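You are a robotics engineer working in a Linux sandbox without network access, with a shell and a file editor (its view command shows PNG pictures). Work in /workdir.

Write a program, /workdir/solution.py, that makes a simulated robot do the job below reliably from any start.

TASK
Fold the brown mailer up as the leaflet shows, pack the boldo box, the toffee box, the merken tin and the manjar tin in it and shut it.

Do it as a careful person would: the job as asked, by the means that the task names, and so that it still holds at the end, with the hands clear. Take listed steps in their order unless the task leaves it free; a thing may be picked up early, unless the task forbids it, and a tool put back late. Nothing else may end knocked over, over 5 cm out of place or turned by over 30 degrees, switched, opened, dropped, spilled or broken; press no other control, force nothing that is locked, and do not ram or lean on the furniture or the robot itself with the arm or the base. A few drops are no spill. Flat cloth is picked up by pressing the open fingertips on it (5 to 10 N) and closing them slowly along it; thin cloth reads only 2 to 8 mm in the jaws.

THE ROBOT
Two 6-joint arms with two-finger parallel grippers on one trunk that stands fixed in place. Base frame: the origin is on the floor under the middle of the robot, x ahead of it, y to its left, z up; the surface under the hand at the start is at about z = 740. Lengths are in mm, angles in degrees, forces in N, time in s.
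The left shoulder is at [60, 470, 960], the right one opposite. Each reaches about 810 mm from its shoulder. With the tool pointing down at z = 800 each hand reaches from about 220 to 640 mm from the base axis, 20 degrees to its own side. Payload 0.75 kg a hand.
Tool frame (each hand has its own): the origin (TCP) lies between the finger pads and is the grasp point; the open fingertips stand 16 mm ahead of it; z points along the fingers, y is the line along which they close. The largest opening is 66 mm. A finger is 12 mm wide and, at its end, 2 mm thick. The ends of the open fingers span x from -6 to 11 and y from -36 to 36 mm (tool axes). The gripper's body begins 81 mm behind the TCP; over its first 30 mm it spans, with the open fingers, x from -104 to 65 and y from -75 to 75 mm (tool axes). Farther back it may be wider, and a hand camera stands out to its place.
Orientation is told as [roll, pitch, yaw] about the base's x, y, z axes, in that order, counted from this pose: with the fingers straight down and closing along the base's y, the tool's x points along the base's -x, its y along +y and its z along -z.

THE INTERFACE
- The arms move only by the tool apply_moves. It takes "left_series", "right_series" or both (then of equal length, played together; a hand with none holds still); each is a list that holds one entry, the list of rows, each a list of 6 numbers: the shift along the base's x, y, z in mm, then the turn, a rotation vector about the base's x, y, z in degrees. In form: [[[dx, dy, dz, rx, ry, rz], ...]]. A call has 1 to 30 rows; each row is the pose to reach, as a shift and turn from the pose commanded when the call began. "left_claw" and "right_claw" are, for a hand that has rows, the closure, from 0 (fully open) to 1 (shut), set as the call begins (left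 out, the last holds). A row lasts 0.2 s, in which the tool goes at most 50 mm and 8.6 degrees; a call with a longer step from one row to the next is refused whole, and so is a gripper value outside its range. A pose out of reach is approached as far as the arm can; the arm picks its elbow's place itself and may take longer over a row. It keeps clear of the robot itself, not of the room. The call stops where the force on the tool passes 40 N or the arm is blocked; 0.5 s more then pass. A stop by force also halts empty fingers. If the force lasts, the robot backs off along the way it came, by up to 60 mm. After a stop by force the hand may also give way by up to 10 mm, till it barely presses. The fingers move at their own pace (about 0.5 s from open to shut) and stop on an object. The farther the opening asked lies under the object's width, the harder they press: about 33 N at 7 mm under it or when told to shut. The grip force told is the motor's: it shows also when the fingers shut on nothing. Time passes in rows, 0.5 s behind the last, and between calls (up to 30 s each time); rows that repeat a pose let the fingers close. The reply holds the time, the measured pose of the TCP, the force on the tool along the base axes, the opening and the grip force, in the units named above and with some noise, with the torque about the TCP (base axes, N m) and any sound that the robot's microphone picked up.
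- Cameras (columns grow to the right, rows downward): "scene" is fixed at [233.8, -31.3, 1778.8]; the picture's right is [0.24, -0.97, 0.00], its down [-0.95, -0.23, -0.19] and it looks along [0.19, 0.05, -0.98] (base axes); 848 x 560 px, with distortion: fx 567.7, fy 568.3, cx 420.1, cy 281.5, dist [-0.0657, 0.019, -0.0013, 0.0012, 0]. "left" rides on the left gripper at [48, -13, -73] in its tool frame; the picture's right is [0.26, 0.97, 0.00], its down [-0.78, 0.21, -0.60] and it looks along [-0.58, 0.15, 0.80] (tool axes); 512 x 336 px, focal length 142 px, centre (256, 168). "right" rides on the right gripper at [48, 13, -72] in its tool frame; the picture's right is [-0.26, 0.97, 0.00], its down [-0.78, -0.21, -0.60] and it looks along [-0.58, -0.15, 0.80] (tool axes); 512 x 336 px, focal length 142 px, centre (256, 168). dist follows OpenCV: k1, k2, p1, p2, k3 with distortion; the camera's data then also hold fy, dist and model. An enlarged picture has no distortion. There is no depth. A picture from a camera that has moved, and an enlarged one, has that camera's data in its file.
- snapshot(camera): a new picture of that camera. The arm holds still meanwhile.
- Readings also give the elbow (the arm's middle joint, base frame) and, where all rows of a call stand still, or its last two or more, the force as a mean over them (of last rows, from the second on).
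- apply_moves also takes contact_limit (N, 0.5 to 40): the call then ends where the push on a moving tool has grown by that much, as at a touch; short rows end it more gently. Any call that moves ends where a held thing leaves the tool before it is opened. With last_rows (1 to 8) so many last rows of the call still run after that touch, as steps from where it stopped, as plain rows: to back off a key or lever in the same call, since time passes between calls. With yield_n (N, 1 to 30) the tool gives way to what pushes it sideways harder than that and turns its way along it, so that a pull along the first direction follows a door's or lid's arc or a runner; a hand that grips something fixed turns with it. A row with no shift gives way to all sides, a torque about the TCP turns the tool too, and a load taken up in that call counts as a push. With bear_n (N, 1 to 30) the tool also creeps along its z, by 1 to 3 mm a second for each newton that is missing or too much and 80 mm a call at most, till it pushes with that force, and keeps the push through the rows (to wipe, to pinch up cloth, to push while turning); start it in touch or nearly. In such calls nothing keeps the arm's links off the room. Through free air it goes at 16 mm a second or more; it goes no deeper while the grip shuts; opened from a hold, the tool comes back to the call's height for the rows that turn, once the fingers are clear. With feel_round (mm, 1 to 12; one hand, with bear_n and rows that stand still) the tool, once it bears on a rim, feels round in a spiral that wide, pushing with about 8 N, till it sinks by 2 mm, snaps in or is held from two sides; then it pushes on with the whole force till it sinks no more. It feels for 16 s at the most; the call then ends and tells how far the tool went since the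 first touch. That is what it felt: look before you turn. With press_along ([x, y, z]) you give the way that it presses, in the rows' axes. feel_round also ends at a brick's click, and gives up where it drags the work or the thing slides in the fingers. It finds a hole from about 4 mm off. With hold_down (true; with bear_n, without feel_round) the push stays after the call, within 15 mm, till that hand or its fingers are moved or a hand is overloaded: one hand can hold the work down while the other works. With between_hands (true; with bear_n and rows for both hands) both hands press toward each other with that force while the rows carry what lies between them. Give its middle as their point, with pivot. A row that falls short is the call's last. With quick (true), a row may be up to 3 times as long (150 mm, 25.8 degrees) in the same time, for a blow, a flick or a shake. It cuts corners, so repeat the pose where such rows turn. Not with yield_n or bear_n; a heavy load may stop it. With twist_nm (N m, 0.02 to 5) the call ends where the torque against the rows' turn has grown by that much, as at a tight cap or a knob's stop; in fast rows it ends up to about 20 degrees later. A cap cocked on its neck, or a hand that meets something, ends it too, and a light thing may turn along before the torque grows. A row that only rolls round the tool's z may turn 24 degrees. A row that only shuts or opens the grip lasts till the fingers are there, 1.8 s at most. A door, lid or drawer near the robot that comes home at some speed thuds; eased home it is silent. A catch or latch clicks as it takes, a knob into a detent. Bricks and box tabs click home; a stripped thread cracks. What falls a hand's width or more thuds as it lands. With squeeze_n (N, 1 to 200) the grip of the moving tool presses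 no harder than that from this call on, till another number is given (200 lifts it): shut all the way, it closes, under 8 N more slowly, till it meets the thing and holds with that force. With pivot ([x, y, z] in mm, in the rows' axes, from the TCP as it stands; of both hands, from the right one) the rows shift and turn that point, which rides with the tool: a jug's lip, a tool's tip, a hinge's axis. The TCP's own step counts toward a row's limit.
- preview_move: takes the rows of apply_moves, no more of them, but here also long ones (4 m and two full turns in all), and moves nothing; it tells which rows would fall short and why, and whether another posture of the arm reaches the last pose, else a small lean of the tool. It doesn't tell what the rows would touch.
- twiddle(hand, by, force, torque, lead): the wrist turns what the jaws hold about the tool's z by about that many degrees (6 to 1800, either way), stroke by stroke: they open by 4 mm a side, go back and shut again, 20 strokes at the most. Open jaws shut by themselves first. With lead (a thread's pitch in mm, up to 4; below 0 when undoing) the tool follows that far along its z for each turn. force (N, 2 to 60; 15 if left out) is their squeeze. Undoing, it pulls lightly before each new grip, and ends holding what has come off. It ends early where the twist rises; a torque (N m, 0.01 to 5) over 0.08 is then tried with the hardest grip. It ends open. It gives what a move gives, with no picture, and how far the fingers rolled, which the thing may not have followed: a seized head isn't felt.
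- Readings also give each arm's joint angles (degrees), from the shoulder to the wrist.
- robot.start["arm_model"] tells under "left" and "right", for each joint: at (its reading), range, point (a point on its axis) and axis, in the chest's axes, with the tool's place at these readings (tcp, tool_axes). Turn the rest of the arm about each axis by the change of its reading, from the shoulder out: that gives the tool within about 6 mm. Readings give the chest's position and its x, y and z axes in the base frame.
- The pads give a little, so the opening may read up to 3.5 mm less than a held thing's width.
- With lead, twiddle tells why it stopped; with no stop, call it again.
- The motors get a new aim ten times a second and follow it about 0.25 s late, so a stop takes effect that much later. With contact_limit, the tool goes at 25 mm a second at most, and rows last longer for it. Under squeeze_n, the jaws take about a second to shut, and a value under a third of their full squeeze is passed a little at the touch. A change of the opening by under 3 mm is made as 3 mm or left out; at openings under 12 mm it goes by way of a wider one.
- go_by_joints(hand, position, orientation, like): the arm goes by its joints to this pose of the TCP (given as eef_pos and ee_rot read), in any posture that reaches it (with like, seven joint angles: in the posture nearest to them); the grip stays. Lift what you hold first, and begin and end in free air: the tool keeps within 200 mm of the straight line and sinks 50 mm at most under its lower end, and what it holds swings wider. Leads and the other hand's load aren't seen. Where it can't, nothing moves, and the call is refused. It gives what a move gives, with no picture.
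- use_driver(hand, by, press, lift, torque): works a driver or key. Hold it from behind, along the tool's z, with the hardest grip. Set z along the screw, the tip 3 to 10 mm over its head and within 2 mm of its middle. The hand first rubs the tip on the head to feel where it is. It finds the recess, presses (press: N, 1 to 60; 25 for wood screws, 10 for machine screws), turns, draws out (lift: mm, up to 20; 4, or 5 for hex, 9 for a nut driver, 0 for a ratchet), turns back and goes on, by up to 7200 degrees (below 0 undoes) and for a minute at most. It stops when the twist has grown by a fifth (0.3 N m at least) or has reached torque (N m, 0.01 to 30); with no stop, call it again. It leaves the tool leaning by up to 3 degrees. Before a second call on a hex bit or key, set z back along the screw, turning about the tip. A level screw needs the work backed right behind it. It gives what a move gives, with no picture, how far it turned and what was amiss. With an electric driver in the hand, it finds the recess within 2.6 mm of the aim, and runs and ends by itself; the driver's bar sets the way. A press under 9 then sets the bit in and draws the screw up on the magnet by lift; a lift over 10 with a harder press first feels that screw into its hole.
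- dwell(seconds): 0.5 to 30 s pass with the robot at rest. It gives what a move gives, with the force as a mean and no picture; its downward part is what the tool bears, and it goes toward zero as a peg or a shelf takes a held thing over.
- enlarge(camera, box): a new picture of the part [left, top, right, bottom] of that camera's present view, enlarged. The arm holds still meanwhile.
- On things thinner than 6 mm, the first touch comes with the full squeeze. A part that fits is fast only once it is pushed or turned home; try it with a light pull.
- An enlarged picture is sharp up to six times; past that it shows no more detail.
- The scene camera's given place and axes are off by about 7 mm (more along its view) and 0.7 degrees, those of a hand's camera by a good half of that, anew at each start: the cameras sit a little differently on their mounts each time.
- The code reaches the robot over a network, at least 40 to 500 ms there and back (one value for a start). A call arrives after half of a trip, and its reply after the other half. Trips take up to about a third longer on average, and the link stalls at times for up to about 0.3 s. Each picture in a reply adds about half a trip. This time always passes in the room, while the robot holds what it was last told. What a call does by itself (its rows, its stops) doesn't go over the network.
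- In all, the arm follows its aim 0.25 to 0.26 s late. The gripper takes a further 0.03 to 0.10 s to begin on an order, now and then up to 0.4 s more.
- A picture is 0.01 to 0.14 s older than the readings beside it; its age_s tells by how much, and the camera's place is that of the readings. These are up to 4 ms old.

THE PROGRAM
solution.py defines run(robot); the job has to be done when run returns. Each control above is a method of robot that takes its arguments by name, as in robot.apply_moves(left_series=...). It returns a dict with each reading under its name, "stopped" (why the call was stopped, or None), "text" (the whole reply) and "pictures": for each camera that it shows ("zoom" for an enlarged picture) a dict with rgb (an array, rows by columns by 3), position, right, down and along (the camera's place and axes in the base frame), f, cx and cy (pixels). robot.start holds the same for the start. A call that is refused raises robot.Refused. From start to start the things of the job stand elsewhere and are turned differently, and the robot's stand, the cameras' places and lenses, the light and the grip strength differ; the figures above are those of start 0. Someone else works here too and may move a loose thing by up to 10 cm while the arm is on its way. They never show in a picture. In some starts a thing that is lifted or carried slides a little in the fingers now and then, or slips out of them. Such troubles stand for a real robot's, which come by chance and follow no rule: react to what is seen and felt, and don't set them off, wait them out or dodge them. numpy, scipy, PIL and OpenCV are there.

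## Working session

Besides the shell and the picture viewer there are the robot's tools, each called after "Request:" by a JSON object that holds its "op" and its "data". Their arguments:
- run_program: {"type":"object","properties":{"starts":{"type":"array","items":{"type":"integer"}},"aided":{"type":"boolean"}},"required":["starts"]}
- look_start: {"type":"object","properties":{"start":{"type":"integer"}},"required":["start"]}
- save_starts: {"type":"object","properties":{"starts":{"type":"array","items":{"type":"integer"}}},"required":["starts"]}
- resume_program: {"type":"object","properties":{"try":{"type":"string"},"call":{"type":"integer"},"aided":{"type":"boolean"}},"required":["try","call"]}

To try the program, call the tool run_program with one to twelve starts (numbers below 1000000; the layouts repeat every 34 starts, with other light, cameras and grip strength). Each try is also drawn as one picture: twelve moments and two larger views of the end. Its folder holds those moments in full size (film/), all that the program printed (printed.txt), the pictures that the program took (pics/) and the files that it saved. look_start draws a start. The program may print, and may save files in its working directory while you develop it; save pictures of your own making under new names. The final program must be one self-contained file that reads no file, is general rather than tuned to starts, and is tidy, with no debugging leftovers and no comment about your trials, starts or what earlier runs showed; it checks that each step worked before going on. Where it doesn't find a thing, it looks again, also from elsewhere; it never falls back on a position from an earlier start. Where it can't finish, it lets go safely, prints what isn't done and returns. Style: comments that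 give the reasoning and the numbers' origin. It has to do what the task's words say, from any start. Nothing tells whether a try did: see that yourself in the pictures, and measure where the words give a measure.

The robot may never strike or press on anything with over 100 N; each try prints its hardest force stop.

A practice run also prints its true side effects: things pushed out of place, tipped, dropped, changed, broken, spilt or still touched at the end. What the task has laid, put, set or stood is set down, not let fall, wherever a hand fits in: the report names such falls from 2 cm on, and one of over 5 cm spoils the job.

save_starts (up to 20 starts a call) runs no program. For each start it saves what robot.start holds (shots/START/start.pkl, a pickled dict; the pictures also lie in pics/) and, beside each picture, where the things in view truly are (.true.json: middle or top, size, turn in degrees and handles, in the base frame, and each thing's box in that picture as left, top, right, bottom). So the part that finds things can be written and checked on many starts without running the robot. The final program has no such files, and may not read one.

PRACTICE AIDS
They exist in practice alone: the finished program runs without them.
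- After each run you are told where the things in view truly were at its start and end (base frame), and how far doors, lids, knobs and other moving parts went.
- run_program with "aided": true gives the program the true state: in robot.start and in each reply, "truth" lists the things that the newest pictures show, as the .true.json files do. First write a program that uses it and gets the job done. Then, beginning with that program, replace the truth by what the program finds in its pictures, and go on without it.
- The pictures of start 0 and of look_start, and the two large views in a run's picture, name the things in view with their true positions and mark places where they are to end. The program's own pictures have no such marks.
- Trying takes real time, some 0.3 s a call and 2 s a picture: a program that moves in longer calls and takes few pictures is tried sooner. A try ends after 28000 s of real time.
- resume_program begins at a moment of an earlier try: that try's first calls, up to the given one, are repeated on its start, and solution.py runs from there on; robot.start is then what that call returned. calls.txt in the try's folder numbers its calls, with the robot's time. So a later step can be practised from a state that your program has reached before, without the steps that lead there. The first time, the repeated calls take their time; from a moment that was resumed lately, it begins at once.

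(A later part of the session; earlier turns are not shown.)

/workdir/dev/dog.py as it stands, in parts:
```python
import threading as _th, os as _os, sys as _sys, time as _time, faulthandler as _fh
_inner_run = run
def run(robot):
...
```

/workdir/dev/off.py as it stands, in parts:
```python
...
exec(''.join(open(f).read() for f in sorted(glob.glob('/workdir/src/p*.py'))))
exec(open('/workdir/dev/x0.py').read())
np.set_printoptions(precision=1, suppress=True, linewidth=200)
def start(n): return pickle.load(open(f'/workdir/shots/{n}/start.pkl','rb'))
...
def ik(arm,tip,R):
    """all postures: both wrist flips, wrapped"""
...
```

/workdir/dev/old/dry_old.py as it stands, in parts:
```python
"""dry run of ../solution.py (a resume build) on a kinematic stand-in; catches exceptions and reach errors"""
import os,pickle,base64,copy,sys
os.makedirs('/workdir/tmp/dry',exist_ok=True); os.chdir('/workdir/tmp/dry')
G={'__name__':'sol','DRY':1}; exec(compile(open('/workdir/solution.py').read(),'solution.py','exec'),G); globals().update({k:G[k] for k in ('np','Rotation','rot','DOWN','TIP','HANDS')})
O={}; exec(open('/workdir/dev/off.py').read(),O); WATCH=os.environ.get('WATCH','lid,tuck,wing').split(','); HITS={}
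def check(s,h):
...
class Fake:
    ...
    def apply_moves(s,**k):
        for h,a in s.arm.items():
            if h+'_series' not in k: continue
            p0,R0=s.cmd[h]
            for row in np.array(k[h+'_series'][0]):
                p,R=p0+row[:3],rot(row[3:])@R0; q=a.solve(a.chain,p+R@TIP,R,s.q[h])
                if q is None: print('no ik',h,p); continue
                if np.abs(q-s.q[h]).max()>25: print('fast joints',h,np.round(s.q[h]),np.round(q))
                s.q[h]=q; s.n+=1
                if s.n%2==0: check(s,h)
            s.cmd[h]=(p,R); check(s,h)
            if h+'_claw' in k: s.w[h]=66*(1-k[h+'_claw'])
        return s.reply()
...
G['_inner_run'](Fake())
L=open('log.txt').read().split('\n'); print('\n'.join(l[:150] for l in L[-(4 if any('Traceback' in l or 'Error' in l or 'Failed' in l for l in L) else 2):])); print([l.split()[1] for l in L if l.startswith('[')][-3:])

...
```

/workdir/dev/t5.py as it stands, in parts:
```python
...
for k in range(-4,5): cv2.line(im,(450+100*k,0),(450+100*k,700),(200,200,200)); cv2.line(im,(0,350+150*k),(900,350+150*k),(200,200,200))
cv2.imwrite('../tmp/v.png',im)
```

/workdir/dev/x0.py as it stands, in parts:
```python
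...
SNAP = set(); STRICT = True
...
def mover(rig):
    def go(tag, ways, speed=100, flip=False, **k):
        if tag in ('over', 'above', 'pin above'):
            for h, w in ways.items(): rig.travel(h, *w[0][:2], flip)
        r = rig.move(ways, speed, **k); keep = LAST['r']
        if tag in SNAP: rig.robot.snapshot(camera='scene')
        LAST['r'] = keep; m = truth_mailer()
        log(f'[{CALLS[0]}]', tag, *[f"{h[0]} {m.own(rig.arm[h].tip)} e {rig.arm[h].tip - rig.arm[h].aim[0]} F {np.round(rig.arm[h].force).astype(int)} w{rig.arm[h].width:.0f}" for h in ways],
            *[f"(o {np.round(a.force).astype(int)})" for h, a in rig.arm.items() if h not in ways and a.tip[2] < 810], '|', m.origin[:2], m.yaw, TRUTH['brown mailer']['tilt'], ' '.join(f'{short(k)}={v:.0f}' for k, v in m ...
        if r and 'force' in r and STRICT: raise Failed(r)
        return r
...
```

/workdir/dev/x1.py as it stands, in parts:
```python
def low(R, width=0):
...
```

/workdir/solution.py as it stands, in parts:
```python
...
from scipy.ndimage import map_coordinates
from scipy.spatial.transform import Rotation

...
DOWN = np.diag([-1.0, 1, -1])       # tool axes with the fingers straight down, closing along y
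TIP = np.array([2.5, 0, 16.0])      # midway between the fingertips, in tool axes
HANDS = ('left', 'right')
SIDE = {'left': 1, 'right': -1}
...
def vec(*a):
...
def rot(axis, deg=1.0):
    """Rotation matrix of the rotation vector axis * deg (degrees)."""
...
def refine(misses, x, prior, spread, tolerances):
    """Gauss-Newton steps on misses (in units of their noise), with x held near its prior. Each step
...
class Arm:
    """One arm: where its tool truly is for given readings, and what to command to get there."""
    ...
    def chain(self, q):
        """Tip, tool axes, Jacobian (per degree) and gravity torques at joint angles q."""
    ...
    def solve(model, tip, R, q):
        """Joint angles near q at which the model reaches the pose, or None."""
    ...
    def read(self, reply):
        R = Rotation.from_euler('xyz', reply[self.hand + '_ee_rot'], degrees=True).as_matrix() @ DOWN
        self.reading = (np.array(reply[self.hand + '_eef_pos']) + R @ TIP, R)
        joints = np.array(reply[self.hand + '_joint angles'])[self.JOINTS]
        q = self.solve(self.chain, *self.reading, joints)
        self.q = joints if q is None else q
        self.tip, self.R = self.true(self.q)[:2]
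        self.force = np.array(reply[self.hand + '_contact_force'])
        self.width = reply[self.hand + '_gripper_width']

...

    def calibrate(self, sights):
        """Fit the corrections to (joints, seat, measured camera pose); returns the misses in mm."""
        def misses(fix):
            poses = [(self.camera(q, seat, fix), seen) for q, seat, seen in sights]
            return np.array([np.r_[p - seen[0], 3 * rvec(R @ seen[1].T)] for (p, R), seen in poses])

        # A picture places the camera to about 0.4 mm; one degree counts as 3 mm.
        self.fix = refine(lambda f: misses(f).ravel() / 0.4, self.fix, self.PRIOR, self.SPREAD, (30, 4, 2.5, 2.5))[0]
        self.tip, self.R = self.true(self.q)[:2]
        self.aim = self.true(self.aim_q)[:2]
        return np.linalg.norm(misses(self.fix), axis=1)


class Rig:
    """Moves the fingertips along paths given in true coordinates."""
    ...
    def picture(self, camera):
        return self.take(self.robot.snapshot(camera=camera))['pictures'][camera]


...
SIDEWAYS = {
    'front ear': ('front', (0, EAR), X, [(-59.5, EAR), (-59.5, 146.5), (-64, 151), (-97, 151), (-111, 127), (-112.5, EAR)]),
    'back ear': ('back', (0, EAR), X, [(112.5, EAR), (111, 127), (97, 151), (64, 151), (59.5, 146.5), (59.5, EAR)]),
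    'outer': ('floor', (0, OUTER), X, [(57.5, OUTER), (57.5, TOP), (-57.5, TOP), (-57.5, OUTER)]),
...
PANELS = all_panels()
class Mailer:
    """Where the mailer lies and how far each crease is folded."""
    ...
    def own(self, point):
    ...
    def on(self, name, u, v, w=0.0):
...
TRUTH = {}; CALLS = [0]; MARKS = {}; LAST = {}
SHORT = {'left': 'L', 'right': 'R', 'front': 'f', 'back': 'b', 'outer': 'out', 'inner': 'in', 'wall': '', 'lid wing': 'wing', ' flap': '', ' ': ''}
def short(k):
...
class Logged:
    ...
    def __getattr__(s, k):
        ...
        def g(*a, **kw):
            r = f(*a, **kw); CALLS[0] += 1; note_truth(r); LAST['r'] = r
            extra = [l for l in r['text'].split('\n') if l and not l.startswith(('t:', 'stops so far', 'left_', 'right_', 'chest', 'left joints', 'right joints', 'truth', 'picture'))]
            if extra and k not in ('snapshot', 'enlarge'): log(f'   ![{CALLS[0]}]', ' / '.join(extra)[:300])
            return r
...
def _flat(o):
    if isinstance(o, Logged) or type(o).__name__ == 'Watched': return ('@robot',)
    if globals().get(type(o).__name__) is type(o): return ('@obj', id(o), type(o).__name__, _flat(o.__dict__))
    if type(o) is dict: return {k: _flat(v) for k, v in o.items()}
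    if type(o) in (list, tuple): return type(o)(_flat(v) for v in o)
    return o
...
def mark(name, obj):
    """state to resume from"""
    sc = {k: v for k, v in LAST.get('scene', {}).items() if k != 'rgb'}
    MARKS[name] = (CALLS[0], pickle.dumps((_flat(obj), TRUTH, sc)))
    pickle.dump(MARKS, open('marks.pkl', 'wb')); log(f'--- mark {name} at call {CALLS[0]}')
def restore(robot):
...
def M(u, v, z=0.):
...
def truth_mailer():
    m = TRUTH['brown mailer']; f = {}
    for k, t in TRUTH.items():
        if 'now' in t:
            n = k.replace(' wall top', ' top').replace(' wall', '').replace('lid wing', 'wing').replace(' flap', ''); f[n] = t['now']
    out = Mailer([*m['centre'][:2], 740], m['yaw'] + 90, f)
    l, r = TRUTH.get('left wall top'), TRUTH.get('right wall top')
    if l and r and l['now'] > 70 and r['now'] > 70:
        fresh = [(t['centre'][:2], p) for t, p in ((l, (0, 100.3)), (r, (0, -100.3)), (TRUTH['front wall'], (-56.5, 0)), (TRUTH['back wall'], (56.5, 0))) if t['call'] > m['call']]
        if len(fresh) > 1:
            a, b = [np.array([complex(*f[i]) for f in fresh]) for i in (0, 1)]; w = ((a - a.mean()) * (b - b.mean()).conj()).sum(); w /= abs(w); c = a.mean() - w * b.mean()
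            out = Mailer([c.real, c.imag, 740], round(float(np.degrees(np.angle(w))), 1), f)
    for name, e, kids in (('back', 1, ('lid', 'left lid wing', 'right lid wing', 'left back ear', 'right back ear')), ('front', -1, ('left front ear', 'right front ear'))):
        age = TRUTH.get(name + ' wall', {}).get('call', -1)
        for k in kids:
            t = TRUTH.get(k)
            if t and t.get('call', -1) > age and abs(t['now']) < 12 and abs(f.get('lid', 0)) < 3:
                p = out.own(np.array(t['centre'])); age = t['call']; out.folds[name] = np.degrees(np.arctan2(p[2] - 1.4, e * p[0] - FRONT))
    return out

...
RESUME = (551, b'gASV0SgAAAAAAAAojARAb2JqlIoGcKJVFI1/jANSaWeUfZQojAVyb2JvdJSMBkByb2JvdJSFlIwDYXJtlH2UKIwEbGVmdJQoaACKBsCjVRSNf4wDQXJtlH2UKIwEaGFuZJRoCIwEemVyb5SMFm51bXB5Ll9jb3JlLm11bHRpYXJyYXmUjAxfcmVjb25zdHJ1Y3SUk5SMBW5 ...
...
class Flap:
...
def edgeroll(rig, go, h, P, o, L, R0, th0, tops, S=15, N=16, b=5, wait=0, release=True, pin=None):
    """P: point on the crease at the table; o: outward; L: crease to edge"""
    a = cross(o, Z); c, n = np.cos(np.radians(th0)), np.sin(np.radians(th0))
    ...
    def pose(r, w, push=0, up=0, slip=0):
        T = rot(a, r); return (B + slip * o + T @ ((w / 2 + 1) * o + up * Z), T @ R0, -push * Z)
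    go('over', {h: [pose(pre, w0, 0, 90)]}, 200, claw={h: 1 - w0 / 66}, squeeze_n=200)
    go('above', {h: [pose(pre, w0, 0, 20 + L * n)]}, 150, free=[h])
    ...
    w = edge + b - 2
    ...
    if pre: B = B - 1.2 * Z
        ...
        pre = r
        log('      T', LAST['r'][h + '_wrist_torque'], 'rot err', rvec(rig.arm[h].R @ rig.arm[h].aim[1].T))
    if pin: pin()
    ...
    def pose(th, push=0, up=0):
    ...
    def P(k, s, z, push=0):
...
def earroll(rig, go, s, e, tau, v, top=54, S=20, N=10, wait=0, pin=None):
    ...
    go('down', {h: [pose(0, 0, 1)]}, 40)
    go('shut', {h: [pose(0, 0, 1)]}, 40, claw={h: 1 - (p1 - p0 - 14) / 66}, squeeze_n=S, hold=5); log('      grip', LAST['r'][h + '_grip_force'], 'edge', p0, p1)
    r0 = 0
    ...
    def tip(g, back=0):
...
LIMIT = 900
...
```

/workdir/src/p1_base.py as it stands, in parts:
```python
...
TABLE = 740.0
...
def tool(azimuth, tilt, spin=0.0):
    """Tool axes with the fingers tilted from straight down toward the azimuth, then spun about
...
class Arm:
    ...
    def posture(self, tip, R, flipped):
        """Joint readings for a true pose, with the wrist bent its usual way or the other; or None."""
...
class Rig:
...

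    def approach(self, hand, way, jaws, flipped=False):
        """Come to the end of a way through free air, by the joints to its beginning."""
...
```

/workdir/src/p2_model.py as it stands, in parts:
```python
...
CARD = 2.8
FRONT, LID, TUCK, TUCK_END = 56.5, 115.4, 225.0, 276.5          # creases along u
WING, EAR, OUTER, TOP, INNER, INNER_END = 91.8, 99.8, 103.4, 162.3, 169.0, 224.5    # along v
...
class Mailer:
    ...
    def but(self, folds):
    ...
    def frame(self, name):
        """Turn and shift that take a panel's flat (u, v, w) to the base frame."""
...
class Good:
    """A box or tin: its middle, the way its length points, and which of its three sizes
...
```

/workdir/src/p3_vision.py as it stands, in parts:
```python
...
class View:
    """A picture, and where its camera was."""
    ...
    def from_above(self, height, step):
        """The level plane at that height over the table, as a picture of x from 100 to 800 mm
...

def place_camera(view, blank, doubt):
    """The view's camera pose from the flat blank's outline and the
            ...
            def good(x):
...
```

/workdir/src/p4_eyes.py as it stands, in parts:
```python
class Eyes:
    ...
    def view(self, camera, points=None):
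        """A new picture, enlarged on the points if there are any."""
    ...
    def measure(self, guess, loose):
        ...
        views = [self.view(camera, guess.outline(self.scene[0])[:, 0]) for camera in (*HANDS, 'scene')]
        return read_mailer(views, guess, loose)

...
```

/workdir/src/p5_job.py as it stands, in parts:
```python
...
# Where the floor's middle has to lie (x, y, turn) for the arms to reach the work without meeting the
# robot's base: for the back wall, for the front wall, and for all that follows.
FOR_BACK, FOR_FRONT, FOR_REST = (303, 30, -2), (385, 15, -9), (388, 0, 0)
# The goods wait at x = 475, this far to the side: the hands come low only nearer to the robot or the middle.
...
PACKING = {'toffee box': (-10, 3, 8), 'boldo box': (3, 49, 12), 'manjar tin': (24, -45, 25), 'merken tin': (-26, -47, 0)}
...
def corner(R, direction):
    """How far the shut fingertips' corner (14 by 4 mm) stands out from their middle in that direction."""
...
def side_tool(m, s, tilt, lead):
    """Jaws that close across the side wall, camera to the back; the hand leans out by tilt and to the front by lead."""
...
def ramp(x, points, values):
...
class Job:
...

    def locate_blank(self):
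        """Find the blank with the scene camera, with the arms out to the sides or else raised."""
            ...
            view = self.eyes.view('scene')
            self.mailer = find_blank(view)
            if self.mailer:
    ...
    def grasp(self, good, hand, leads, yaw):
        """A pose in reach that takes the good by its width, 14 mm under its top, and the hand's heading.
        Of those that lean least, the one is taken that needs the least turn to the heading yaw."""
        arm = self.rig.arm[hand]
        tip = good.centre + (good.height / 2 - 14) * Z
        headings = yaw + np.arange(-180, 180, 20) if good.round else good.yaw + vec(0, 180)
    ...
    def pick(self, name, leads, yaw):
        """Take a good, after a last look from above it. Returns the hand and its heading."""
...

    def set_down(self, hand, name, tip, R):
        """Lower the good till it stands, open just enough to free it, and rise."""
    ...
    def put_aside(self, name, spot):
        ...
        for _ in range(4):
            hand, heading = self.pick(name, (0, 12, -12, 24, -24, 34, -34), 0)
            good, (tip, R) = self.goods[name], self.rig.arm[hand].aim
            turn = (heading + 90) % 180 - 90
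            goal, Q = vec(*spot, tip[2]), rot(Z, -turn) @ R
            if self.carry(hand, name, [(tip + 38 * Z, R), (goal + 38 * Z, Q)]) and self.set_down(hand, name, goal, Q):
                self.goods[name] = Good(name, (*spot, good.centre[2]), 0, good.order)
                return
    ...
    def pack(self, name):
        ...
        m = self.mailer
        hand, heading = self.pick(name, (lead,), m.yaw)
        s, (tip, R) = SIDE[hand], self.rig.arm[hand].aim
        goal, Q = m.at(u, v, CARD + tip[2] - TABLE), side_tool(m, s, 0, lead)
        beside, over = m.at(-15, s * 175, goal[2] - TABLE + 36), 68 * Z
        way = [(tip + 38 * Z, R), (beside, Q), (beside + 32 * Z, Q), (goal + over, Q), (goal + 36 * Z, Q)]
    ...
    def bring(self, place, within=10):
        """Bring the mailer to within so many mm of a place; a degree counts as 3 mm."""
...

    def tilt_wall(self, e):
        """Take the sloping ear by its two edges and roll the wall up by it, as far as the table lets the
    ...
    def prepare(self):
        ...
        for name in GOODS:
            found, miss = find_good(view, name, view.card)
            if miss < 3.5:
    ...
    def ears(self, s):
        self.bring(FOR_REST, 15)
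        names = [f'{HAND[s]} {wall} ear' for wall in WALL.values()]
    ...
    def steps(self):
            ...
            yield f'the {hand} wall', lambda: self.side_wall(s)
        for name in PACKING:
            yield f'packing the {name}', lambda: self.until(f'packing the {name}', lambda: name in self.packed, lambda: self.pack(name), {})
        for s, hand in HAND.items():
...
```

```bash
cd /workdir/dev; cat > harness.py <<'EOF'

# ---------------------------------------------------------------- practice harness
import pickle, base64, traceback, builtins, sys, time as _t
np.set_printoptions(precision=1, suppress=True, linewidth=220)
_log = open('log.txt', 'w'); _T0 = _t.time()
def log(*a): builtins.print(*a, file=_log, flush=True)
def print(*a): builtins.print(*a); log('PRINT', *a)
TRUTH = {}; CALLS = [0]; MARKS = {}; LAST = {}; FRAME = [0, 0, 0]; JOB = []
CENTRE = {'back': (86.2, 0), 'front': (-85.7, 0), 'lid': (170.5, 0), 'tuck': (251.3, 0), 'floor': (0, 0)}
for _h, _s in SIDE.items(): CENTRE |= {f'{_h} {k}': (u, _s * v) for k, (u, v) in {'back ear': (84.8, 124.9), 'front ear': (-84.8, 124.8), 'outer': (0, 132.9), 'top': (0, 165.9), 'inner': (0, 198.1), 'wing': (171.3, 113.5)}.items()}
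def short(k):
    for a, b in {'left': 'L', 'right': 'R', 'front': 'f', 'back': 'b', 'outer': 'out', 'inner': 'in', ' ': ''}.items(): k = k.replace(a, b)
    return k
def panel_name(k): return 'floor' if k == 'brown mailer' else k.replace('brown mailer ', '').replace(' wall top', ' top').replace(' wall', '').replace('lid wing', 'wing').replace(' flap', '')
def note_truth(r):
    for t in r.get('truth') or []: TRUTH[panel_name(t['name'])] = dict(t, call=CALLS[0])
def true_mailer(since):
    """in the true frame, from the parts seen since that call"""
    names = [k for k in PANELS if k != 'floor']; fresh = [k for k in PANELS if k in TRUTH and TRUTH[k]['call'] >= since]
    f = TRUTH['floor']; x0 = np.r_[f['centre'][:2], f['yaw'] + 90, [TRUTH.get(k, {}).get('now', 0) for k in names]]
    mk = lambda x: Mailer((*x[:2], TABLE), x[2], dict(zip(names, x[3:])))
    if 'DRY' in globals() or len(fresh) < 2: return mk(x0)
    def misses(x): m = mk(x); return np.concatenate([(m.on(k, *CENTRE[k]) - TRUTH[k]['centre']) * (1, 1, 0.3) for k in fresh]) / 0.4
    return mk(refine(misses, x0, x0, np.r_[20, 20, 10, [0.1 if k in fresh else 20 for k in names]], (50, 10, 4, 3))[0])
def to_mine(p): return np.r_[(rot(Z, FRAME[2]) @ vec(*p[:2], 0))[:2] + FRAME[:2], p[2]]
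def mine(m): return Mailer(to_mine(m.origin), m.yaw + FRAME[2], m.folds)
def tell(m): return f"{m.origin[:2]} {m.yaw:.1f} " + ' '.join(f'{short(k)}={v:.0f}' for k, v in m.folds.items() if abs(v) > 1.5)
class Logged:
    def __init__(s, robot): s._r = robot; s.start = robot.start; s.Refused = robot.Refused; note_truth(robot.start)
    def __getattr__(s, k):
        f = getattr(s._r, k)
        def g(*a, **kw):
            r = f(*a, **kw); CALLS[0] += 1; note_truth(r); LAST['r'] = r
            extra = [l for l in r['text'].split('\n') if l and not l.startswith(('t:', 'stops so far', 'left_', 'right_', 'chest', 'left joints', 'right joints', 'truth', 'picture'))]
            if extra and k not in ('snapshot', 'enlarge'): log(f'   ![{CALLS[0]}]', ' / '.join(extra)[:200])
            return r
        return g
def _flat(o):
    if isinstance(o, Logged): return ('@robot',)
    if globals().get(type(o).__name__) is type(o): return ('@obj', id(o), type(o).__name__, _flat(o.__dict__))
    if type(o) is dict: return {k: ('@zeros', v.shape) if k == 'rgb' else _flat(v) for k, v in o.items()}
    if type(o) in (list, tuple): return type(o)(_flat(v) for v in o)
    return o
def _build(o, robot, seen):
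    if type(o) is tuple and o and isinstance(o[0], str):
        if o[0] == '@robot': return robot
        if o[0] == '@zeros': return np.zeros(o[1], np.uint8)
        if o[0] == '@obj':
            if o[1] not in seen:
                c = globals()[o[2]]; seen[o[1]] = x = c.__new__(c); x.__dict__.update(_build(o[3], robot, seen))
            return seen[o[1]]
    if type(o) is dict: return {k: _build(v, robot, seen) for k, v in o.items()}
    if type(o) in (list, tuple): return type(o)(_build(v, robot, seen) for v in o)
    return o
def mark(name):
    MARKS[name] = (CALLS[0], pickle.dumps((_flat(JOB[0]), TRUTH, FRAME)))
    pickle.dump(MARKS, open('marks.pkl', 'wb')); log(f"=== {name}: call {CALLS[0]}, t {LAST.get('r', {}).get('t', 0):.0f}, real {_t.time() - _T0:.0f}")
def caller():
    f = sys._getframe(2); out = []
    while f and len(out) < 2:
        if f.f_code.co_name not in ('go', 'move', 'approach', '_move', 'settle', '<lambda>', 'insist', 'carry'): out.append(f.f_code.co_name + ('' if out else f':{f.f_lineno}'))
        f = f.f_back
    return out[0]
_move = Rig.move
def move(rig, ways, *a, **k):
    try: return _move(rig, ways, *a, **k)
    finally:
        m = JOB[0].mailer; who = caller(); snap = ''
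        if any(who.startswith(w) for w in SNAP) and not k.get('free') and 'DRY' not in globals():
            rig.robot.snapshot(camera='scene')
            if 'floor' in TRUTH: snap = f"| tilt {TRUTH['floor']['tilt']} " + tell(mine(true_mailer(CALLS[0])))
        if m: log(f'[{CALLS[0]}]', who, *[f"{h[0]} {m.own(rig.arm[h].tip)} e {rig.arm[h].tip - rig.arm[h].aim[0]} F {np.round(rig.arm[h].force).astype(int)} w{rig.arm[h].width:.0f}" for h in ways], snap)
Rig.move = move
_View = View.__init__
def _view_init(v, picture, pose=None): _View(v, picture, pose); v.picture = picture
View.__init__ = _view_init
def record(kind, views, **data):
    if 'DRY' in globals(): return
    pics = [({k: x for k, x in v.picture.items() if k != 'rgb'}, cv2.imencode('.png', np.uint8(v.picture['rgb']))[1], v.pose) for v in views]
    pickle.dump(dict(data, views=pics), open(f'{kind}_{CALLS[0]:04d}.pkl', 'wb'))
flat = lambda m: (m.origin, m.yaw, m.folds)
_read = globals().get('read_mailer')
def read_mailer(views, guess, loose, *more):
    t0 = _t.time(); found = None; true = mine(true_mailer(CALLS[0] - len(views) + 1)) if 'floor' in TRUTH else None
    record('look', views, guess=flat(guess), loose=loose, true=true and flat(true), fresh=[k for k in TRUTH if TRUTH[k]['call'] > CALLS[0] - len(views)], card=JOB[0].eyes.card)
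    try: found = _read and _read(views, guess, loose, *more)
    except Failed as e:
        log('   VISION failed:', e)
        if TRUST: raise
    if true: log(f'[{CALLS[0]}] LOOK true', f"tilt {TRUTH['floor']['tilt']}", tell(true))
    if found: log(f'[{CALLS[0]}] LOOK seen', tell(found), f'({_t.time() - t0:.1f} s)')
    if true and found:
        off = {k: found.folds[k] - v for k, v in true.folds.items() if abs(found.folds[k] - v) > 3}; d = found.origin - true.origin
        log('      MISS', d[:2], f'{found.yaw - true.yaw:.1f}', ' '.join(f'{short(k)}{v:+.0f}' for k, v in off.items()))
        if not TRUST and (np.linalg.norm(d) > 4 or abs(found.yaw - true.yaw) > 2 or any(abs(v) > 9 for v in off.values())): found = None; log('      USING TRUTH')
    return found or true
_find = find_good
def find_good(view, name, card, floor=0.0):
    found, miss = _find(view, name, card, floor); t = TRUTH.get(name); fresh = t and t['call'] == CALLS[0]
    true = t and Good(name, to_mine(t['centre']), t['yaw'] + FRAME[2]); far = view.pose[0][2] > 1400
    record('good_' + name[:3], [view], name=name, card=card, floor=floor, true=t and (true.centre, true.yaw, t['tilt'], fresh))
    log(f'[{CALLS[0]}] GOOD', name, 'scene' if far else 'hand', found and (found.centre, round(found.yaw), found.order), f'miss {miss:.1f}', t and f"true {true.centre} {true.yaw:.0f} tilt {t['tilt']} {'' if fresh else 'STALE'}")
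    if not TRUST and fresh:
        bad = not found or miss >= 3.5 or np.linalg.norm(found.centre - true.centre) > (25 if far else 4) or not found.round and abs((found.yaw - true.yaw + 90) % 180 - 90) > (25 if far else 6)
        if bad: log('      USING TRUTH'); return true, 0
    return found, miss
_calibrate = Arm.calibrate
def calibrate(arm, sights): out = _calibrate(arm, sights); log('   calibrated', arm.hand, out, 'foot', arm.fix[17:]); return out
Arm.calibrate = calibrate
def set_frame(job):
    if 'floor' not in TRUTH: return
    t = true_mailer(CALLS[0]); FRAME[2] = job.mailer.yaw - t.yaw; FRAME[:2] = (job.mailer.origin - rot(Z, FRAME[2]) @ t.origin)[:2]
    log('   frame: mailer off by', (job.mailer.origin - t.origin)[:2], f'{FRAME[2]:.1f}')
def _after(name):
    f = getattr(Job, name)
    def g(job, *a, **k): out = f(job, *a, **k); set_frame(job); return out
    setattr(Job, name, g)
_after('locate_blank'); _after('calibrate')
_steps = Job.steps
def steps(job):
    skipping = RESUME
    for what, step in _steps(job):
        if skipping and what != RESUME[2]: continue
        skipping = False; mark(what)
        if what == STOP: return
        yield what, step
    mark('end')
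Job.steps = steps
_Job = Job.__init__
def _job_init(job, robot):
    JOB.append(job)
    if not RESUME: return _Job(job, robot)
    CALLS[0] = RESUME[0]; obj, truth, FRAME[:] = pickle.loads(base64.b64decode(RESUME[1])); TRUTH.update(truth)
    job.__dict__.update(_build(obj, robot, {}).__dict__)
Job.__init__ = _job_init
_run = run
def run(robot):
    try: _run(Logged(robot))
    except Exception: log(traceback.format_exc()[-1500:]); builtins.print('EXC', traceback.format_exc()[-300:])
EOF
cat > mk.py <<'EOF'
"""mk.py [key=value ...] [resume=RUN:mark]: builds ../solution.py with the harness"""
import sys,glob,pickle,base64,os
os.chdir('/workdir/dev')
opt=dict(TRUST='False',SNAP='()',STOP='None',LIMIT='2400'); opt.update(a.split('=',1) for a in sys.argv[1:])
res='None'
if 'resume' in opt:
    run,name=opt.pop('resume').split(':'); d=glob.glob(f'../runs/{run}*')[0]; M=pickle.load(open(d+'/marks.pkl','rb')); name=[k for k in M if name in k][0]
    n,b=M[name]; res=repr((n,base64.b64encode(b),name)); print('resume',os.path.basename(d),'call',n,name)
extra=open(opt.pop('with')).read() if 'with' in opt else ''
parts=[open(f).read() for f in sorted(glob.glob('../src/p*.py'))]+[''.join(f'{k} = {v}\n' for k,v in opt.items())+f'RESUME = {res}\n',open('harness.py').read(),extra,open('dog.py').read()]
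src='\n'.join(parts); compile(src,'solution.py','exec'); open('../solution.py','w').write(src)
EOF
sed -i '/x0.py/d' off.py
cat > dry.py <<'EOF'
"""dry.py starts...: ../solution.py on a kinematic stand-in; catches exceptions, reach errors and near hits"""
import os,pickle,sys,json,collections
N=int(sys.argv[1]); os.makedirs(f'/workdir/tmp/dry{N}',exist_ok=True); os.chdir(f'/workdir/tmp/dry{N}')
G={'__name__':'sol','DRY':1}; exec(compile(open('/workdir/solution.py').read(),'solution.py','exec'),G); globals().update({k:G[k] for k in ('np','Rotation','rot','DOWN','TIP','HANDS','Z','Mailer','Good','GOODS')})
O={}; exec(open('/workdir/dev/off.py').read(),O); HITS={}; FULL=os.environ.get('FULL')
S=O['start'](N); T={t['name']:t for t in json.load(open(f'/workdir/shots/{N}/pics/000_scene.true.json'))['things']}
for k in range(N%34,200,34):
    if os.path.exists(f'/workdir/shots/{k}'): T={t['name']:t for t in json.load(open(f'/workdir/shots/{k}/pics/000_scene.true.json'))['things']}|T
def stack():
    f=sys._getframe(); out=[]
    while f: out.append(f); f=f.f_back
    return {f.f_code.co_name:f for f in out[::-1]}
def where():
    st=stack(); names=[k for k in st if hasattr(G['Job'],k) and k not in('go','until','fold','carry','insist')]
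    return '/'.join(f'{k}' for k in names[-2:])+f':{st[names[-1]].f_lineno}'+('(swing)' if 'swing' in st else '')
def check(s,h,swing=False):
    job=G['JOB'][0]; a=s.arm[h]; tip,R=a.chain(s.q[h])[:2]; other=[k for k in HANDS if k!=h][0]; hits={}
    if job.mailer is None: return
    H={k:tip+p@R.T for k,p in O['hull'](s.w[h],h).items()}; P=np.vstack(list(H.values()))
    d=np.maximum(P[:,0]-195,P[:,2]-853).min()
    if d<0: hits['base']=d
    for k,p in H.items():
        if not k.startswith('fing') and p[:,2].min()<746: hits[k+'/table']=p[:,2].min()-740
    held=stack().get('pick') or stack().get('carry') or stack().get('set_down'); held=held and held.f_locals['name']
    for n,g in job.goods.items():
        if n!=held and n not in job.packed:
            L=np.abs((P-g.centre)@rot(Z,g.yaw))-np.array([g.length,g.width,g.height])/2; d=np.linalg.norm(L.clip(0),axis=1).min()
            if d<8: hits[n]=d
    if held and 'carry' in stack():
        for n,g in job.goods.items():
            if n!=held and n not in job.packed and np.linalg.norm((g.centre-tip)[:2])<60 and tip[2]-job.goods[held].height+14<g.centre[2]+g.height/2+3: hits['load/'+n]=np.linalg.norm((g.centre-tip)[:2])
    t2,R2=s.arm[other].chain(s.q[other])[:2]
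    if np.linalg.norm(t2-tip)<330:
        from scipy.spatial import cKDTree
        d=cKDTree(np.vstack([t2+p@R2.T for p in O['hull'](s.w[other],other).values()])).query(P)[0].min()
        if d<25: hits['hands']=d
    if swing or FULL:
        for c in filter(None,O['clear'](job.mailer,h,tip,R,s.w[h],lim=6).split(', ')):
            k,d=c.rsplit(' ',1)
            if swing or not k.startswith('fing'): hits[k]=int(d)
    for k,d in hits.items():
        e=HITS.setdefault((where(),h[0]),{}); e[k]=min(e.get(k,99),int(d))
class Fake:
    n=0; rows=0; calls=collections.Counter()
    class Refused(Exception): pass
    def __init__(s):
        s.start=S; s.arm={h:G['Arm'](h,S) for h in HANDS}
        s.cmd={h:(a.command[0]-a.command[1]@TIP,a.command[1]) for h,a in s.arm.items()}; s.w={h:a.width for h,a in s.arm.items()}; s.q={h:a.q for h,a in s.arm.items()}
    def reply(s,kind,text=''):
        s.calls[kind]+=1; r={'text':text,'stopped':None,'pictures':dict(S['pictures'],zoom=S['pictures']['left'])}
        for h,a in s.arm.items():
            p,R=a.chain(s.q[h])[:2]; r[h+'_eef_pos']=p-R@TIP; r[h+'_ee_rot']=Rotation.from_matrix(R@DOWN.T).as_euler('xyz',degrees=True)
            r[h+'_joint angles']=np.insert(s.q[h],2,0); r[h+'_contact_force']=[0,0,0]; r[h+'_wrist_torque']=[0,0,0]; r[h+'_gripper_width']=s.w[h]; r[h+'_grip_force']=0
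        return r
    def apply_moves(s,**k):
        st=stack()
        for h,a in s.arm.items():
            if h+'_series' not in k: continue
            p0,R0=s.cmd[h]; s.rows+=len(k[h+'_series'][0])
            if h+'_claw' in k: s.w[h]=66*(1-k[h+'_claw'])
            if 'pick' in st and s.w[h]<1: s.w[h]=G['JOB'][0].goods[st['pick'].f_locals['name']].width-1.5
            if 'tilt_wall' in st and k.get('squeeze_n')==20: s.w[h]=51
            for row in np.array(k[h+'_series'][0]):
                p,R=p0+row[:3],rot(row[3:])@R0; q=a.solve(a.chain,p+R@TIP,R,s.q[h])
                if q is None: print('no ik',where(),h,p); continue
                if np.abs(q-s.q[h]).max()>25: HITS.setdefault((where(),h[0]),{})['fast joints']=int(np.abs(q-s.q[h]).max())
                s.q[h]=q; s.n+=1
                if s.n%3==0: check(s,h)
            s.cmd[h]=(p,R); check(s,h)
        return s.reply('move','heard: click' if 'latch' in st else '')
    def go_by_joints(s,hand,position,orientation,like):
        q0=s.q[hand]
        for k in np.linspace(0,1,7)[1:]: s.q[hand]=q0+k*(np.delete(like,2)-q0); check(s,hand,True)
        s.q[hand]=np.delete(like,2); s.cmd[hand]=(np.array(position),Rotation.from_euler('xyz',orientation,degrees=True).as_matrix()@DOWN); return s.reply('swing')
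    def __getattr__(s,k): return lambda *a,**kw: s.reply(k)
A=G['Arm']; A.PRIOR=A.PRIOR*0; A.command_for=lambda a,q,strain,drag: a.chain(q)[:2]; A.calibrate=lambda a,s: 0
t=T['brown mailer']; G['find_blank']=lambda v: (setattr(v,'card',np.ones(3)),Mailer((*t['centre'][:2],740),t['yaw']+90))[1]
G['place_camera']=lambda v,b,d: (setattr(v,'card',np.ones(3)),(v.pose,200))[1]; G['read_mailer']=lambda v,g,l,*a: g
def fg(view,name,card,floor=0):
    g=G['JOB'][0].goods.get(name); t=T.get(name,{'centre':(450,300*(1 if 'box' in name else -1),755),'yaw':0}); return g or Good(name,t['centre'],t['yaw']),0
G['find_good']=fg
f=Fake(); G['_inner_run'](f)
L=open('log.txt').read().split('\n')
if any('Traceback' in l for l in L): print('\n'.join(L[-8:]))
print(N,dict(f.calls),'rows',f.rows)
for (w,h),d in HITS.items(): print('  ',w,h,d)
EOF
python3 mk.py && time timeout 500 python3 dry.py 23
```

```text
merken tin: the right hand cannot reach [ 475. -410.  794.]
merken tin: the right hand cannot reach [ 475. -410.  794.]
merken tin: the right hand cannot reach [ 475. -410.  794.]
merken tin: the right hand cannot reach [ 475. -410.  794.]
Not done: making room, and all after it (the merken tin could not be put aside).
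23 {'swing': 48, 'snapshot': 21, 'enlarge': 1, 'move': 40} rows 149
real	0m5.496s
user	0m5.530s
sys	0m0.104s
```

```bash
cd /workdir/dev; cat > _t.py <<'EOF'
exec(open('off.py').read())
S=start(23)
for h,s in SIDE.items():
    a=Arm(h,S); print(a.range.tolist())
    for y in (0,150,330,410):
        print(h,y,[ (hd, None if (q:=a.posture(vec(475,s*y,794),tool(hd,0,180),False)) is None else round(q[5])) for hd in range(-180,180,30)])
EOF
timeout 100 python3 _t.py; grep -n "side_tool\|def pack" ../src/p5_job.py | head -3
```

```text
[[-175.0, 175.0], [-104.0, 70.0], [2.0, 178.0], [-175.0, 175.0], [-105.0, 126.0], [-175.0, 175.0]]
left 0 [(-180, None), (-150, None), (-120, None), (-90, None), (-60, None), (-30, None), (0, None), (30, None), (60, None), (90, None), (120, None), (150, None)]
left 150 [(-180, 37), (-150, 67), (-120, 97), (-90, 127), (-60, 157), (-30, None), (0, -142), (30, -112), (60, -82), (90, -52), (120, -22), (150, 8)]
left 330 [(-180, 18), (-150, 48), (-120, 78), (-90, 108), (-60, 138), (-30, 169), (0, -161), (30, -131), (60, -101), (90, -71), (120, -41), (150, -11)]
left 410 [(-180, 8), (-150, 38), (-120, 68), (-90, 98), (-60, 128), (-30, 158), (0, None), (30, -142), (60, -111), (90, -81), (120, -52), (150, -22)]
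[[-175.0, 175.0], [-104.0, 70.0], [2.0, 178.0], [-175.0, 175.0], [-105.0, 126.0], [-175.0, 175.0]]
right 0 [(-180, None), (-150, None), (-120, None), (-90, None), (-60, None), (-30, None), (0, None), (30, None), (60, None), (90, None), (120, None), (150, None)]
right 150 [(-180, 37), (-150, 8), (-120, -22), (-90, -52), (-60, -82), (-30, -112), (0, -142), (30, None), (60, 157), (90, 127), (120, 97), (150, 67)]
right 330 [(-180, 18), (-150, -11), (-120, -41), (-90, -71), (-60, -101), (-30, -131), (0, -161), (30, 169), (60, 138), (90, 108), (120, 78), (150, 48)]
right 410 [(-180, 8), (-150, -22), (-120, -52), (-90, -81), (-60, -111), (-30, -142), (0, None), (30, 158), (60, 128), (90, 98), (120, 68), (150, 38)]
31:def side_tool(m, s, tilt, lead):
154:                R = side_tool(Mailer(tip, heading), 1, roll, lead)
235:    def pack(self, name):
```

```bash
cd /workdir; python3 - <<'EOF'
j=open('src/p5_job.py').read()
j=j.replace('''        Of those that lean least, the one is taken that needs the least turn to the heading yaw."""
        arm = self.rig.arm[hand]
''','''        Of those that lean least, the one is taken that needs the least turn to the heading yaw (the left
        hand's; the right one's is its mirror image)."""
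        arm, yaw = self.rig.arm[hand], SIDE[hand] * yaw
''')
j=j.replace('''(0, 12, -12, 24, -24, 34, -34), 0)
            good, (tip, R) = self.goods[name], self.rig.arm[hand].aim
            turn = (heading + 90) % 180 - 90
            goal, Q = vec(*spot, tip[2]), rot(Z, -turn) @ R
''','''(0, 12, -12, 24, -24, 34, -34), -150)
            good, (tip, R) = self.goods[name], self.rig.arm[hand].aim
            goal, Q = vec(*spot, tip[2]), rot(Z, -150 * SIDE[hand] - heading) @ R
''')
j=j.replace("Good(name, (*spot, good.centre[2]), 0, good.order)","Good(name, (*spot, good.centre[2]), 30 * SIDE[hand], good.order)")
j=j.replace('''self.pick(name, (lead,), m.yaw)''','''self.pick(name, (lead,), 50)''')
j=j.replace("side_tool(m, s, 0, lead)\n        beside","rot(Z, m.yaw - heading) @ R\n        beside")
open('src/p5_job.py','w').write(j)
EOF
cd dev; python3 mk.py && time timeout 500 python3 dry.py 23
```

```text
folding the right ears: the right hand cannot reach [ 500. -204.  826.]; looking again
The mailer is folded, packed and shut.
23 {'swing': 259, 'snapshot': 41, 'enlarge': 77, 'move': 279, 'dwell': 15} rows 1743
   raise_wall/tilt_wall:1150 l {'base': -3, 'rail/table': 4}
   end_wall/raise_wall:1182 l {'base': -5, 'rail/table': -2, 'boldo box': 2}
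   end_wall/raise_wall:1184 l {'base': -5, 'rail/table': -2, 'boldo box': 2}
   end_wall/raise_wall:1174 l {'base': 0}
   pack/pick:956 l {'boldo box': 2}
   bend_tuck:1386 l {'base': -13}
real	0m33.146s
user	0m33.169s
sys	0m0.144s
```

View /workdir/shots/23/pics/000_scene.png

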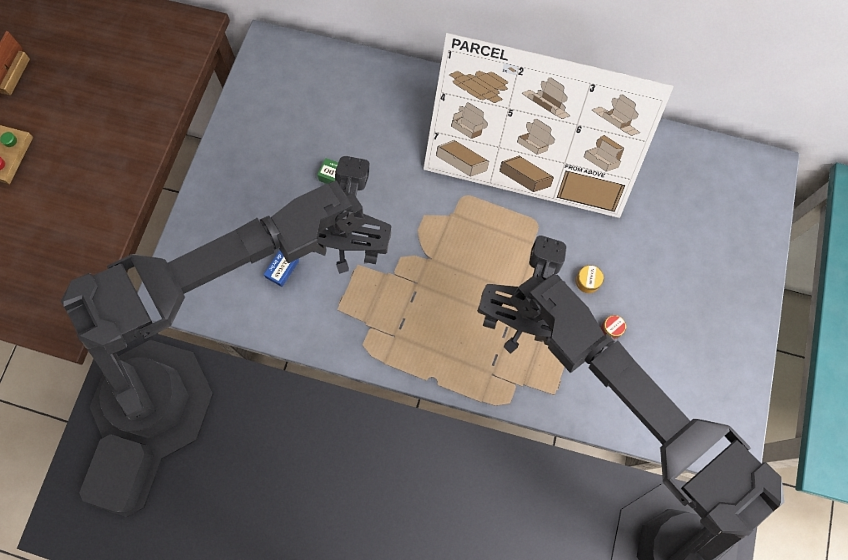

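```bash
cd /workdir; grep -h "tuck30\|tuck105\| lid \|letgo" runs/087*/log.txt runs/086*/log.txt runs/085*/log.txt| sed 's/ e \[[^]]*\]//g; s/  */ /g' | cut -c1-150 | head -8; grep -h "ear45\|ear145" runs/*/log.txt | sed 's/ e \[[^]]*\]//g; s/  */ /g' | cut -c1-170 | tail -8
cd dev; cat > _t.py <<'EOF'
exec(open('off.py').read())
S=start(23)
for h,s in SIDE.items():
  a=Arm(h,S)
  for e in (1,-1):
    m=Mailer((388,0,740),0,{'back':77,'front':77}); wall=WALL[e]; ear=f'{h} {wall} ear'; st=0
    def pose(angle, off=0, back=0, returning=False):
            k = m.but({ear: angle, wall: ramp(angle, (st, st + 25), (m.folds[wall], 88))})
            outside = -k.frame(ear)[0][:, 2]
            R = tool(m.yaw - s * (90 + e * ramp(angle, (0, 140), (25, -20) if e > 0 else (10, 0))), 48, 90 * s)
            height = 13 if returning else ramp(angle, (80, 135), (24, 16))
            return k.on(ear, e * (FRONT + height), s * (EAR + 37), -CARD / 2) + outside * (corner(R, outside) + off) - back * R[:, 2], R
    print(h,e,[ik(a,*p)[:1] for p in (pose(0,10,100),pose(0,10,45),pose(0,8),pose(70),pose(145))])
EOF
timeout 100 python3 _t.py
```

```text
[560] lid r [-27.3 5.6 126.1] F [12 14 -2] w66 | [407. 0.] -1.0 0 f=90 b=91 lid=46 tuck=68 Lfear=90 Lbear=90 Lout=90 Ltop=84 Lin=95 Lwing=88 Rfear=90 
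[560] lid r [-46.7 2.4 116. ] F [1 3 6] w0 | [407.5 0. ] -0.9 0 f=90 b=91 lid=56 tuck=62 Lfear=90 Lbear=90 Lout=90 Ltop=84 Lin=95 Lwing=88 Rfear=90 Rb
[560] lid r [-59.9 2.6 119.1] F [1 2 5] w50 | [409. 2.] -2.0 0 f=90 b=91 lid=44 tuck=74 Lfear=90 Lbear=90 Lout=90 Ltop=84 Lin=95 Lwing=88 Rfear=90 Rbe
[228] ear45 r [ 37.2 -131.1 28.7] F [14 4 -8] w0 (o [ 0 0 15]) | [390. -12.] 4.0 0 f=77 b=83 Lfear=87 Lbear=88 Lout=83 Ltop=58 Lin=54 Rbear=44
[230] ear145 r [ 27.7 -70.4 8.7] F [-7 -6 7] w0 (o [ 1 0 14]) | [390. -12.] 4.0 0 f=77 b=76 Lfear=78 Lbear=80 Lout=83 Ltop=58 Lin=53 Rbear=137
[241] ear45 r [ -38.4 -127.7 29.2] F [-7 -4 5] w0 (o [ 0 0 14]) | [390. -12.] 4.0 0 f=81 b=62 Lfear=79 Lbear=79 Lout=48 Ltop=58 Lin=53 Rfear=43 Rbear=84
[243] ear145 r [-26.4 -75.3 10.8] F [-6 -5 5] w0 (o [ 0 0 14]) | [390. -12.] 4.0 0 f=80 b=62 Lfear=77 Lbear=79 Lout=48 Ltop=58 Lin=53 Rfear=137 Rbear=84
[185] ear45 r [ 46.2 -130.5 28.3] F [13 1 1] w0 (o [ 1 -2 13]) | [394. 1.] -1.0 0 f=75 b=84 Lfear=77 Lbear=79 Ltop=86 Lin=4 Rbear=35
[187] ear145 r [ 25. -66.4 9.1] F [-7 -7 7] w0 (o [ 1 -1 14]) | [393. 1.] -1.0 0 f=75 b=73 Lfear=77 Lbear=79 Ltop=86 Lin=4 Rbear=136
[198] ear45 r [ -38.2 -120.9 25.1] F [-7 -4 6] w0 (o [ 0 0 14]) | [393. 1.] -1.0 0 f=86 b=69 Lfear=77 Lbear=79 Ltop=86 Lin=4 Rfear=48 Rbear=83
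[200] ear145 r [-27.9 -66. 18.9] F [-8 -6 5] w0 (o [ 0 1 14]) | [393. 1.] -1.0 0 f=78 b=69 Lfear=77 Lbear=79 Ltop=86 Lin=4 Rfear=145 Rbear=83
left 1 [[array([  13,  108,  -52,   57,  119, -161])], [array([  18,  113,  -54,   54,  114, -161])], [array([ 22,  53,  76,  54,  67, 147])], [array([ 28,  39, 106,  80,  43, 139])], [array([ 39,  38, 110, 117,  25, 129])]]
left -1 [[array([ 27,   9, 146, 103,  38, 122])], [array([ 34,  21, 141, 118,  37, 112])], [array([ 39,  29, 134, 126,  37, 108])], [array([ 34,  33, 120, 102,  36, 126])], [array([ 39,  37, 112,  97,  36, 132])]]
right 1 [[array([  13,  108,  -52,   57,  119, -161])], [array([  18,  113,  -54,   54,  114, -161])], [array([  22,  117,  -55,   52,  110, -161])], [array([ 28,  39, 106,  80,  43, 139])], [array([ 39,  38, 110, 117,  25, 129])]]
right -1 [[array([ 27,   9, 146, 103,  38, 122])], [array([ 34,  21, 141, 118,  37, 112])], [array([ 39,  29, 134, 126,  37, 108])], [array([ 34,  33, 120, 102,  36, 126])], [array([ 39,  37, 112,  97,  36, 132])]]
```

```bash
cd /workdir; python3 - <<'EOF'
j=open('src/p5_job.py').read()
j=j.replace("(25, -20) if e > 0","(15, -20) if e > 0")
j=j.replace("FOR_BACK, FOR_FRONT, FOR_REST = (303, 30, -2), (385, 15, -9), (388, 0, 0)","FOR_BACK, FOR_FRONT, FOR_SIDES, FOR_LID = (303, 30, -2), (385, 15, -9), (388, 0, 0), (403, 0, 0)")
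j=j.replace("for the front wall, and for all that follows","the front wall, the ears and side walls, and the lid")
j=j.replace("self.bring(FOR_REST, 15)","self.bring(FOR_SIDES, 12)")
j=j.replace("        for name in PACKING:\n            yield","        yield 'placing the box', lambda: self.bring(FOR_LID)\n        for name in PACKING:\n            yield")
open('src/p5_job.py','w').write(j)
d=open('dev/dry.py').read()
d=d.replace("    d=np.maximum(P[:,0]-195","    if 'prepare' not in stack() and 'pack' not in stack(): LOW.append(P[P[:,2]<790])\n    d=np.maximum(P[:,0]-195").replace("HITS={};","HITS={}; LOW=[];")
d+="pickle.dump(np.vstack(LOW) if LOW else 0,open('low.pkl','wb'))\n"
open('dev/dry.py','w').write(d)
EOF
cd dev; python3 mk.py && timeout 500 python3 dry.py 23; cat > _t.py <<'EOF'
exec(open('off.py').read())
import json
P=pickle.load(open('../tmp/dry23/low.pkl','rb'))
acc=[]
for n in range(34):
    v=View(start(n)['pictures']['scene']); rgb,pts=v.from_above(0,2); acc.append(rgb)
A=np.array(acc); blue=((A[...,2]-A[...,0])/(A.sum(-1)+20)>0.015)&(A.sum(-1)>250); white=(A.min(-1)>190)
im=np.uint8(np.stack([white.mean(0)*255*4,blue.mean(0)*255,blue.mean(0)*255],-1).clip(0,255))
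for x,y,z in P: im[int((x-100)/2),int((y+620)/2)]=(255,0,0) if z<778 else (255,0,255)
im=np.ascontiguousarray(im[::-1,::-1]); im=cv2.resize(im,None,fx=2,fy=2,interpolation=0)
for x in range(200,800,100): cv2.line(im,(0,800-x),(1240,800-x),(255,255,0)); cv2.putText(im,str(x),(0,800-x),0,.5,(255,255,0))
for y in range(-600,601,100): cv2.line(im,(620-y,0),(620-y,700),(255,255,0)); cv2.putText(im,str(y),(620-y,690),0,.5,(255,255,0))
cv2.imwrite('../tmp/v.png',im[...,::-1])
EOF
timeout 200 python3 _t.py
```

```text
The mailer is folded, packed and shut.
23 {'swing': 268, 'snapshot': 41, 'enlarge': 80, 'move': 293, 'dwell': 17} rows 1829
   raise_wall/tilt_wall:1150 l {'base': -3, 'rail/table': 4}
   end_wall/raise_wall:1182 l {'base': -5, 'rail/table': -2, 'boldo box': 2}
   end_wall/raise_wall:1184 l {'base': -5, 'rail/table': -2, 'boldo box': 2}
   end_wall/raise_wall:1174 l {'base': 0}
   push_ear/sweep:1193 r {'base': -7}
   push_ear/sweep:1194 r {'base': -13}
   pack/pick:956 l {'boldo box': 2}
   bend_tuck:1386 l {'base': -12}
```

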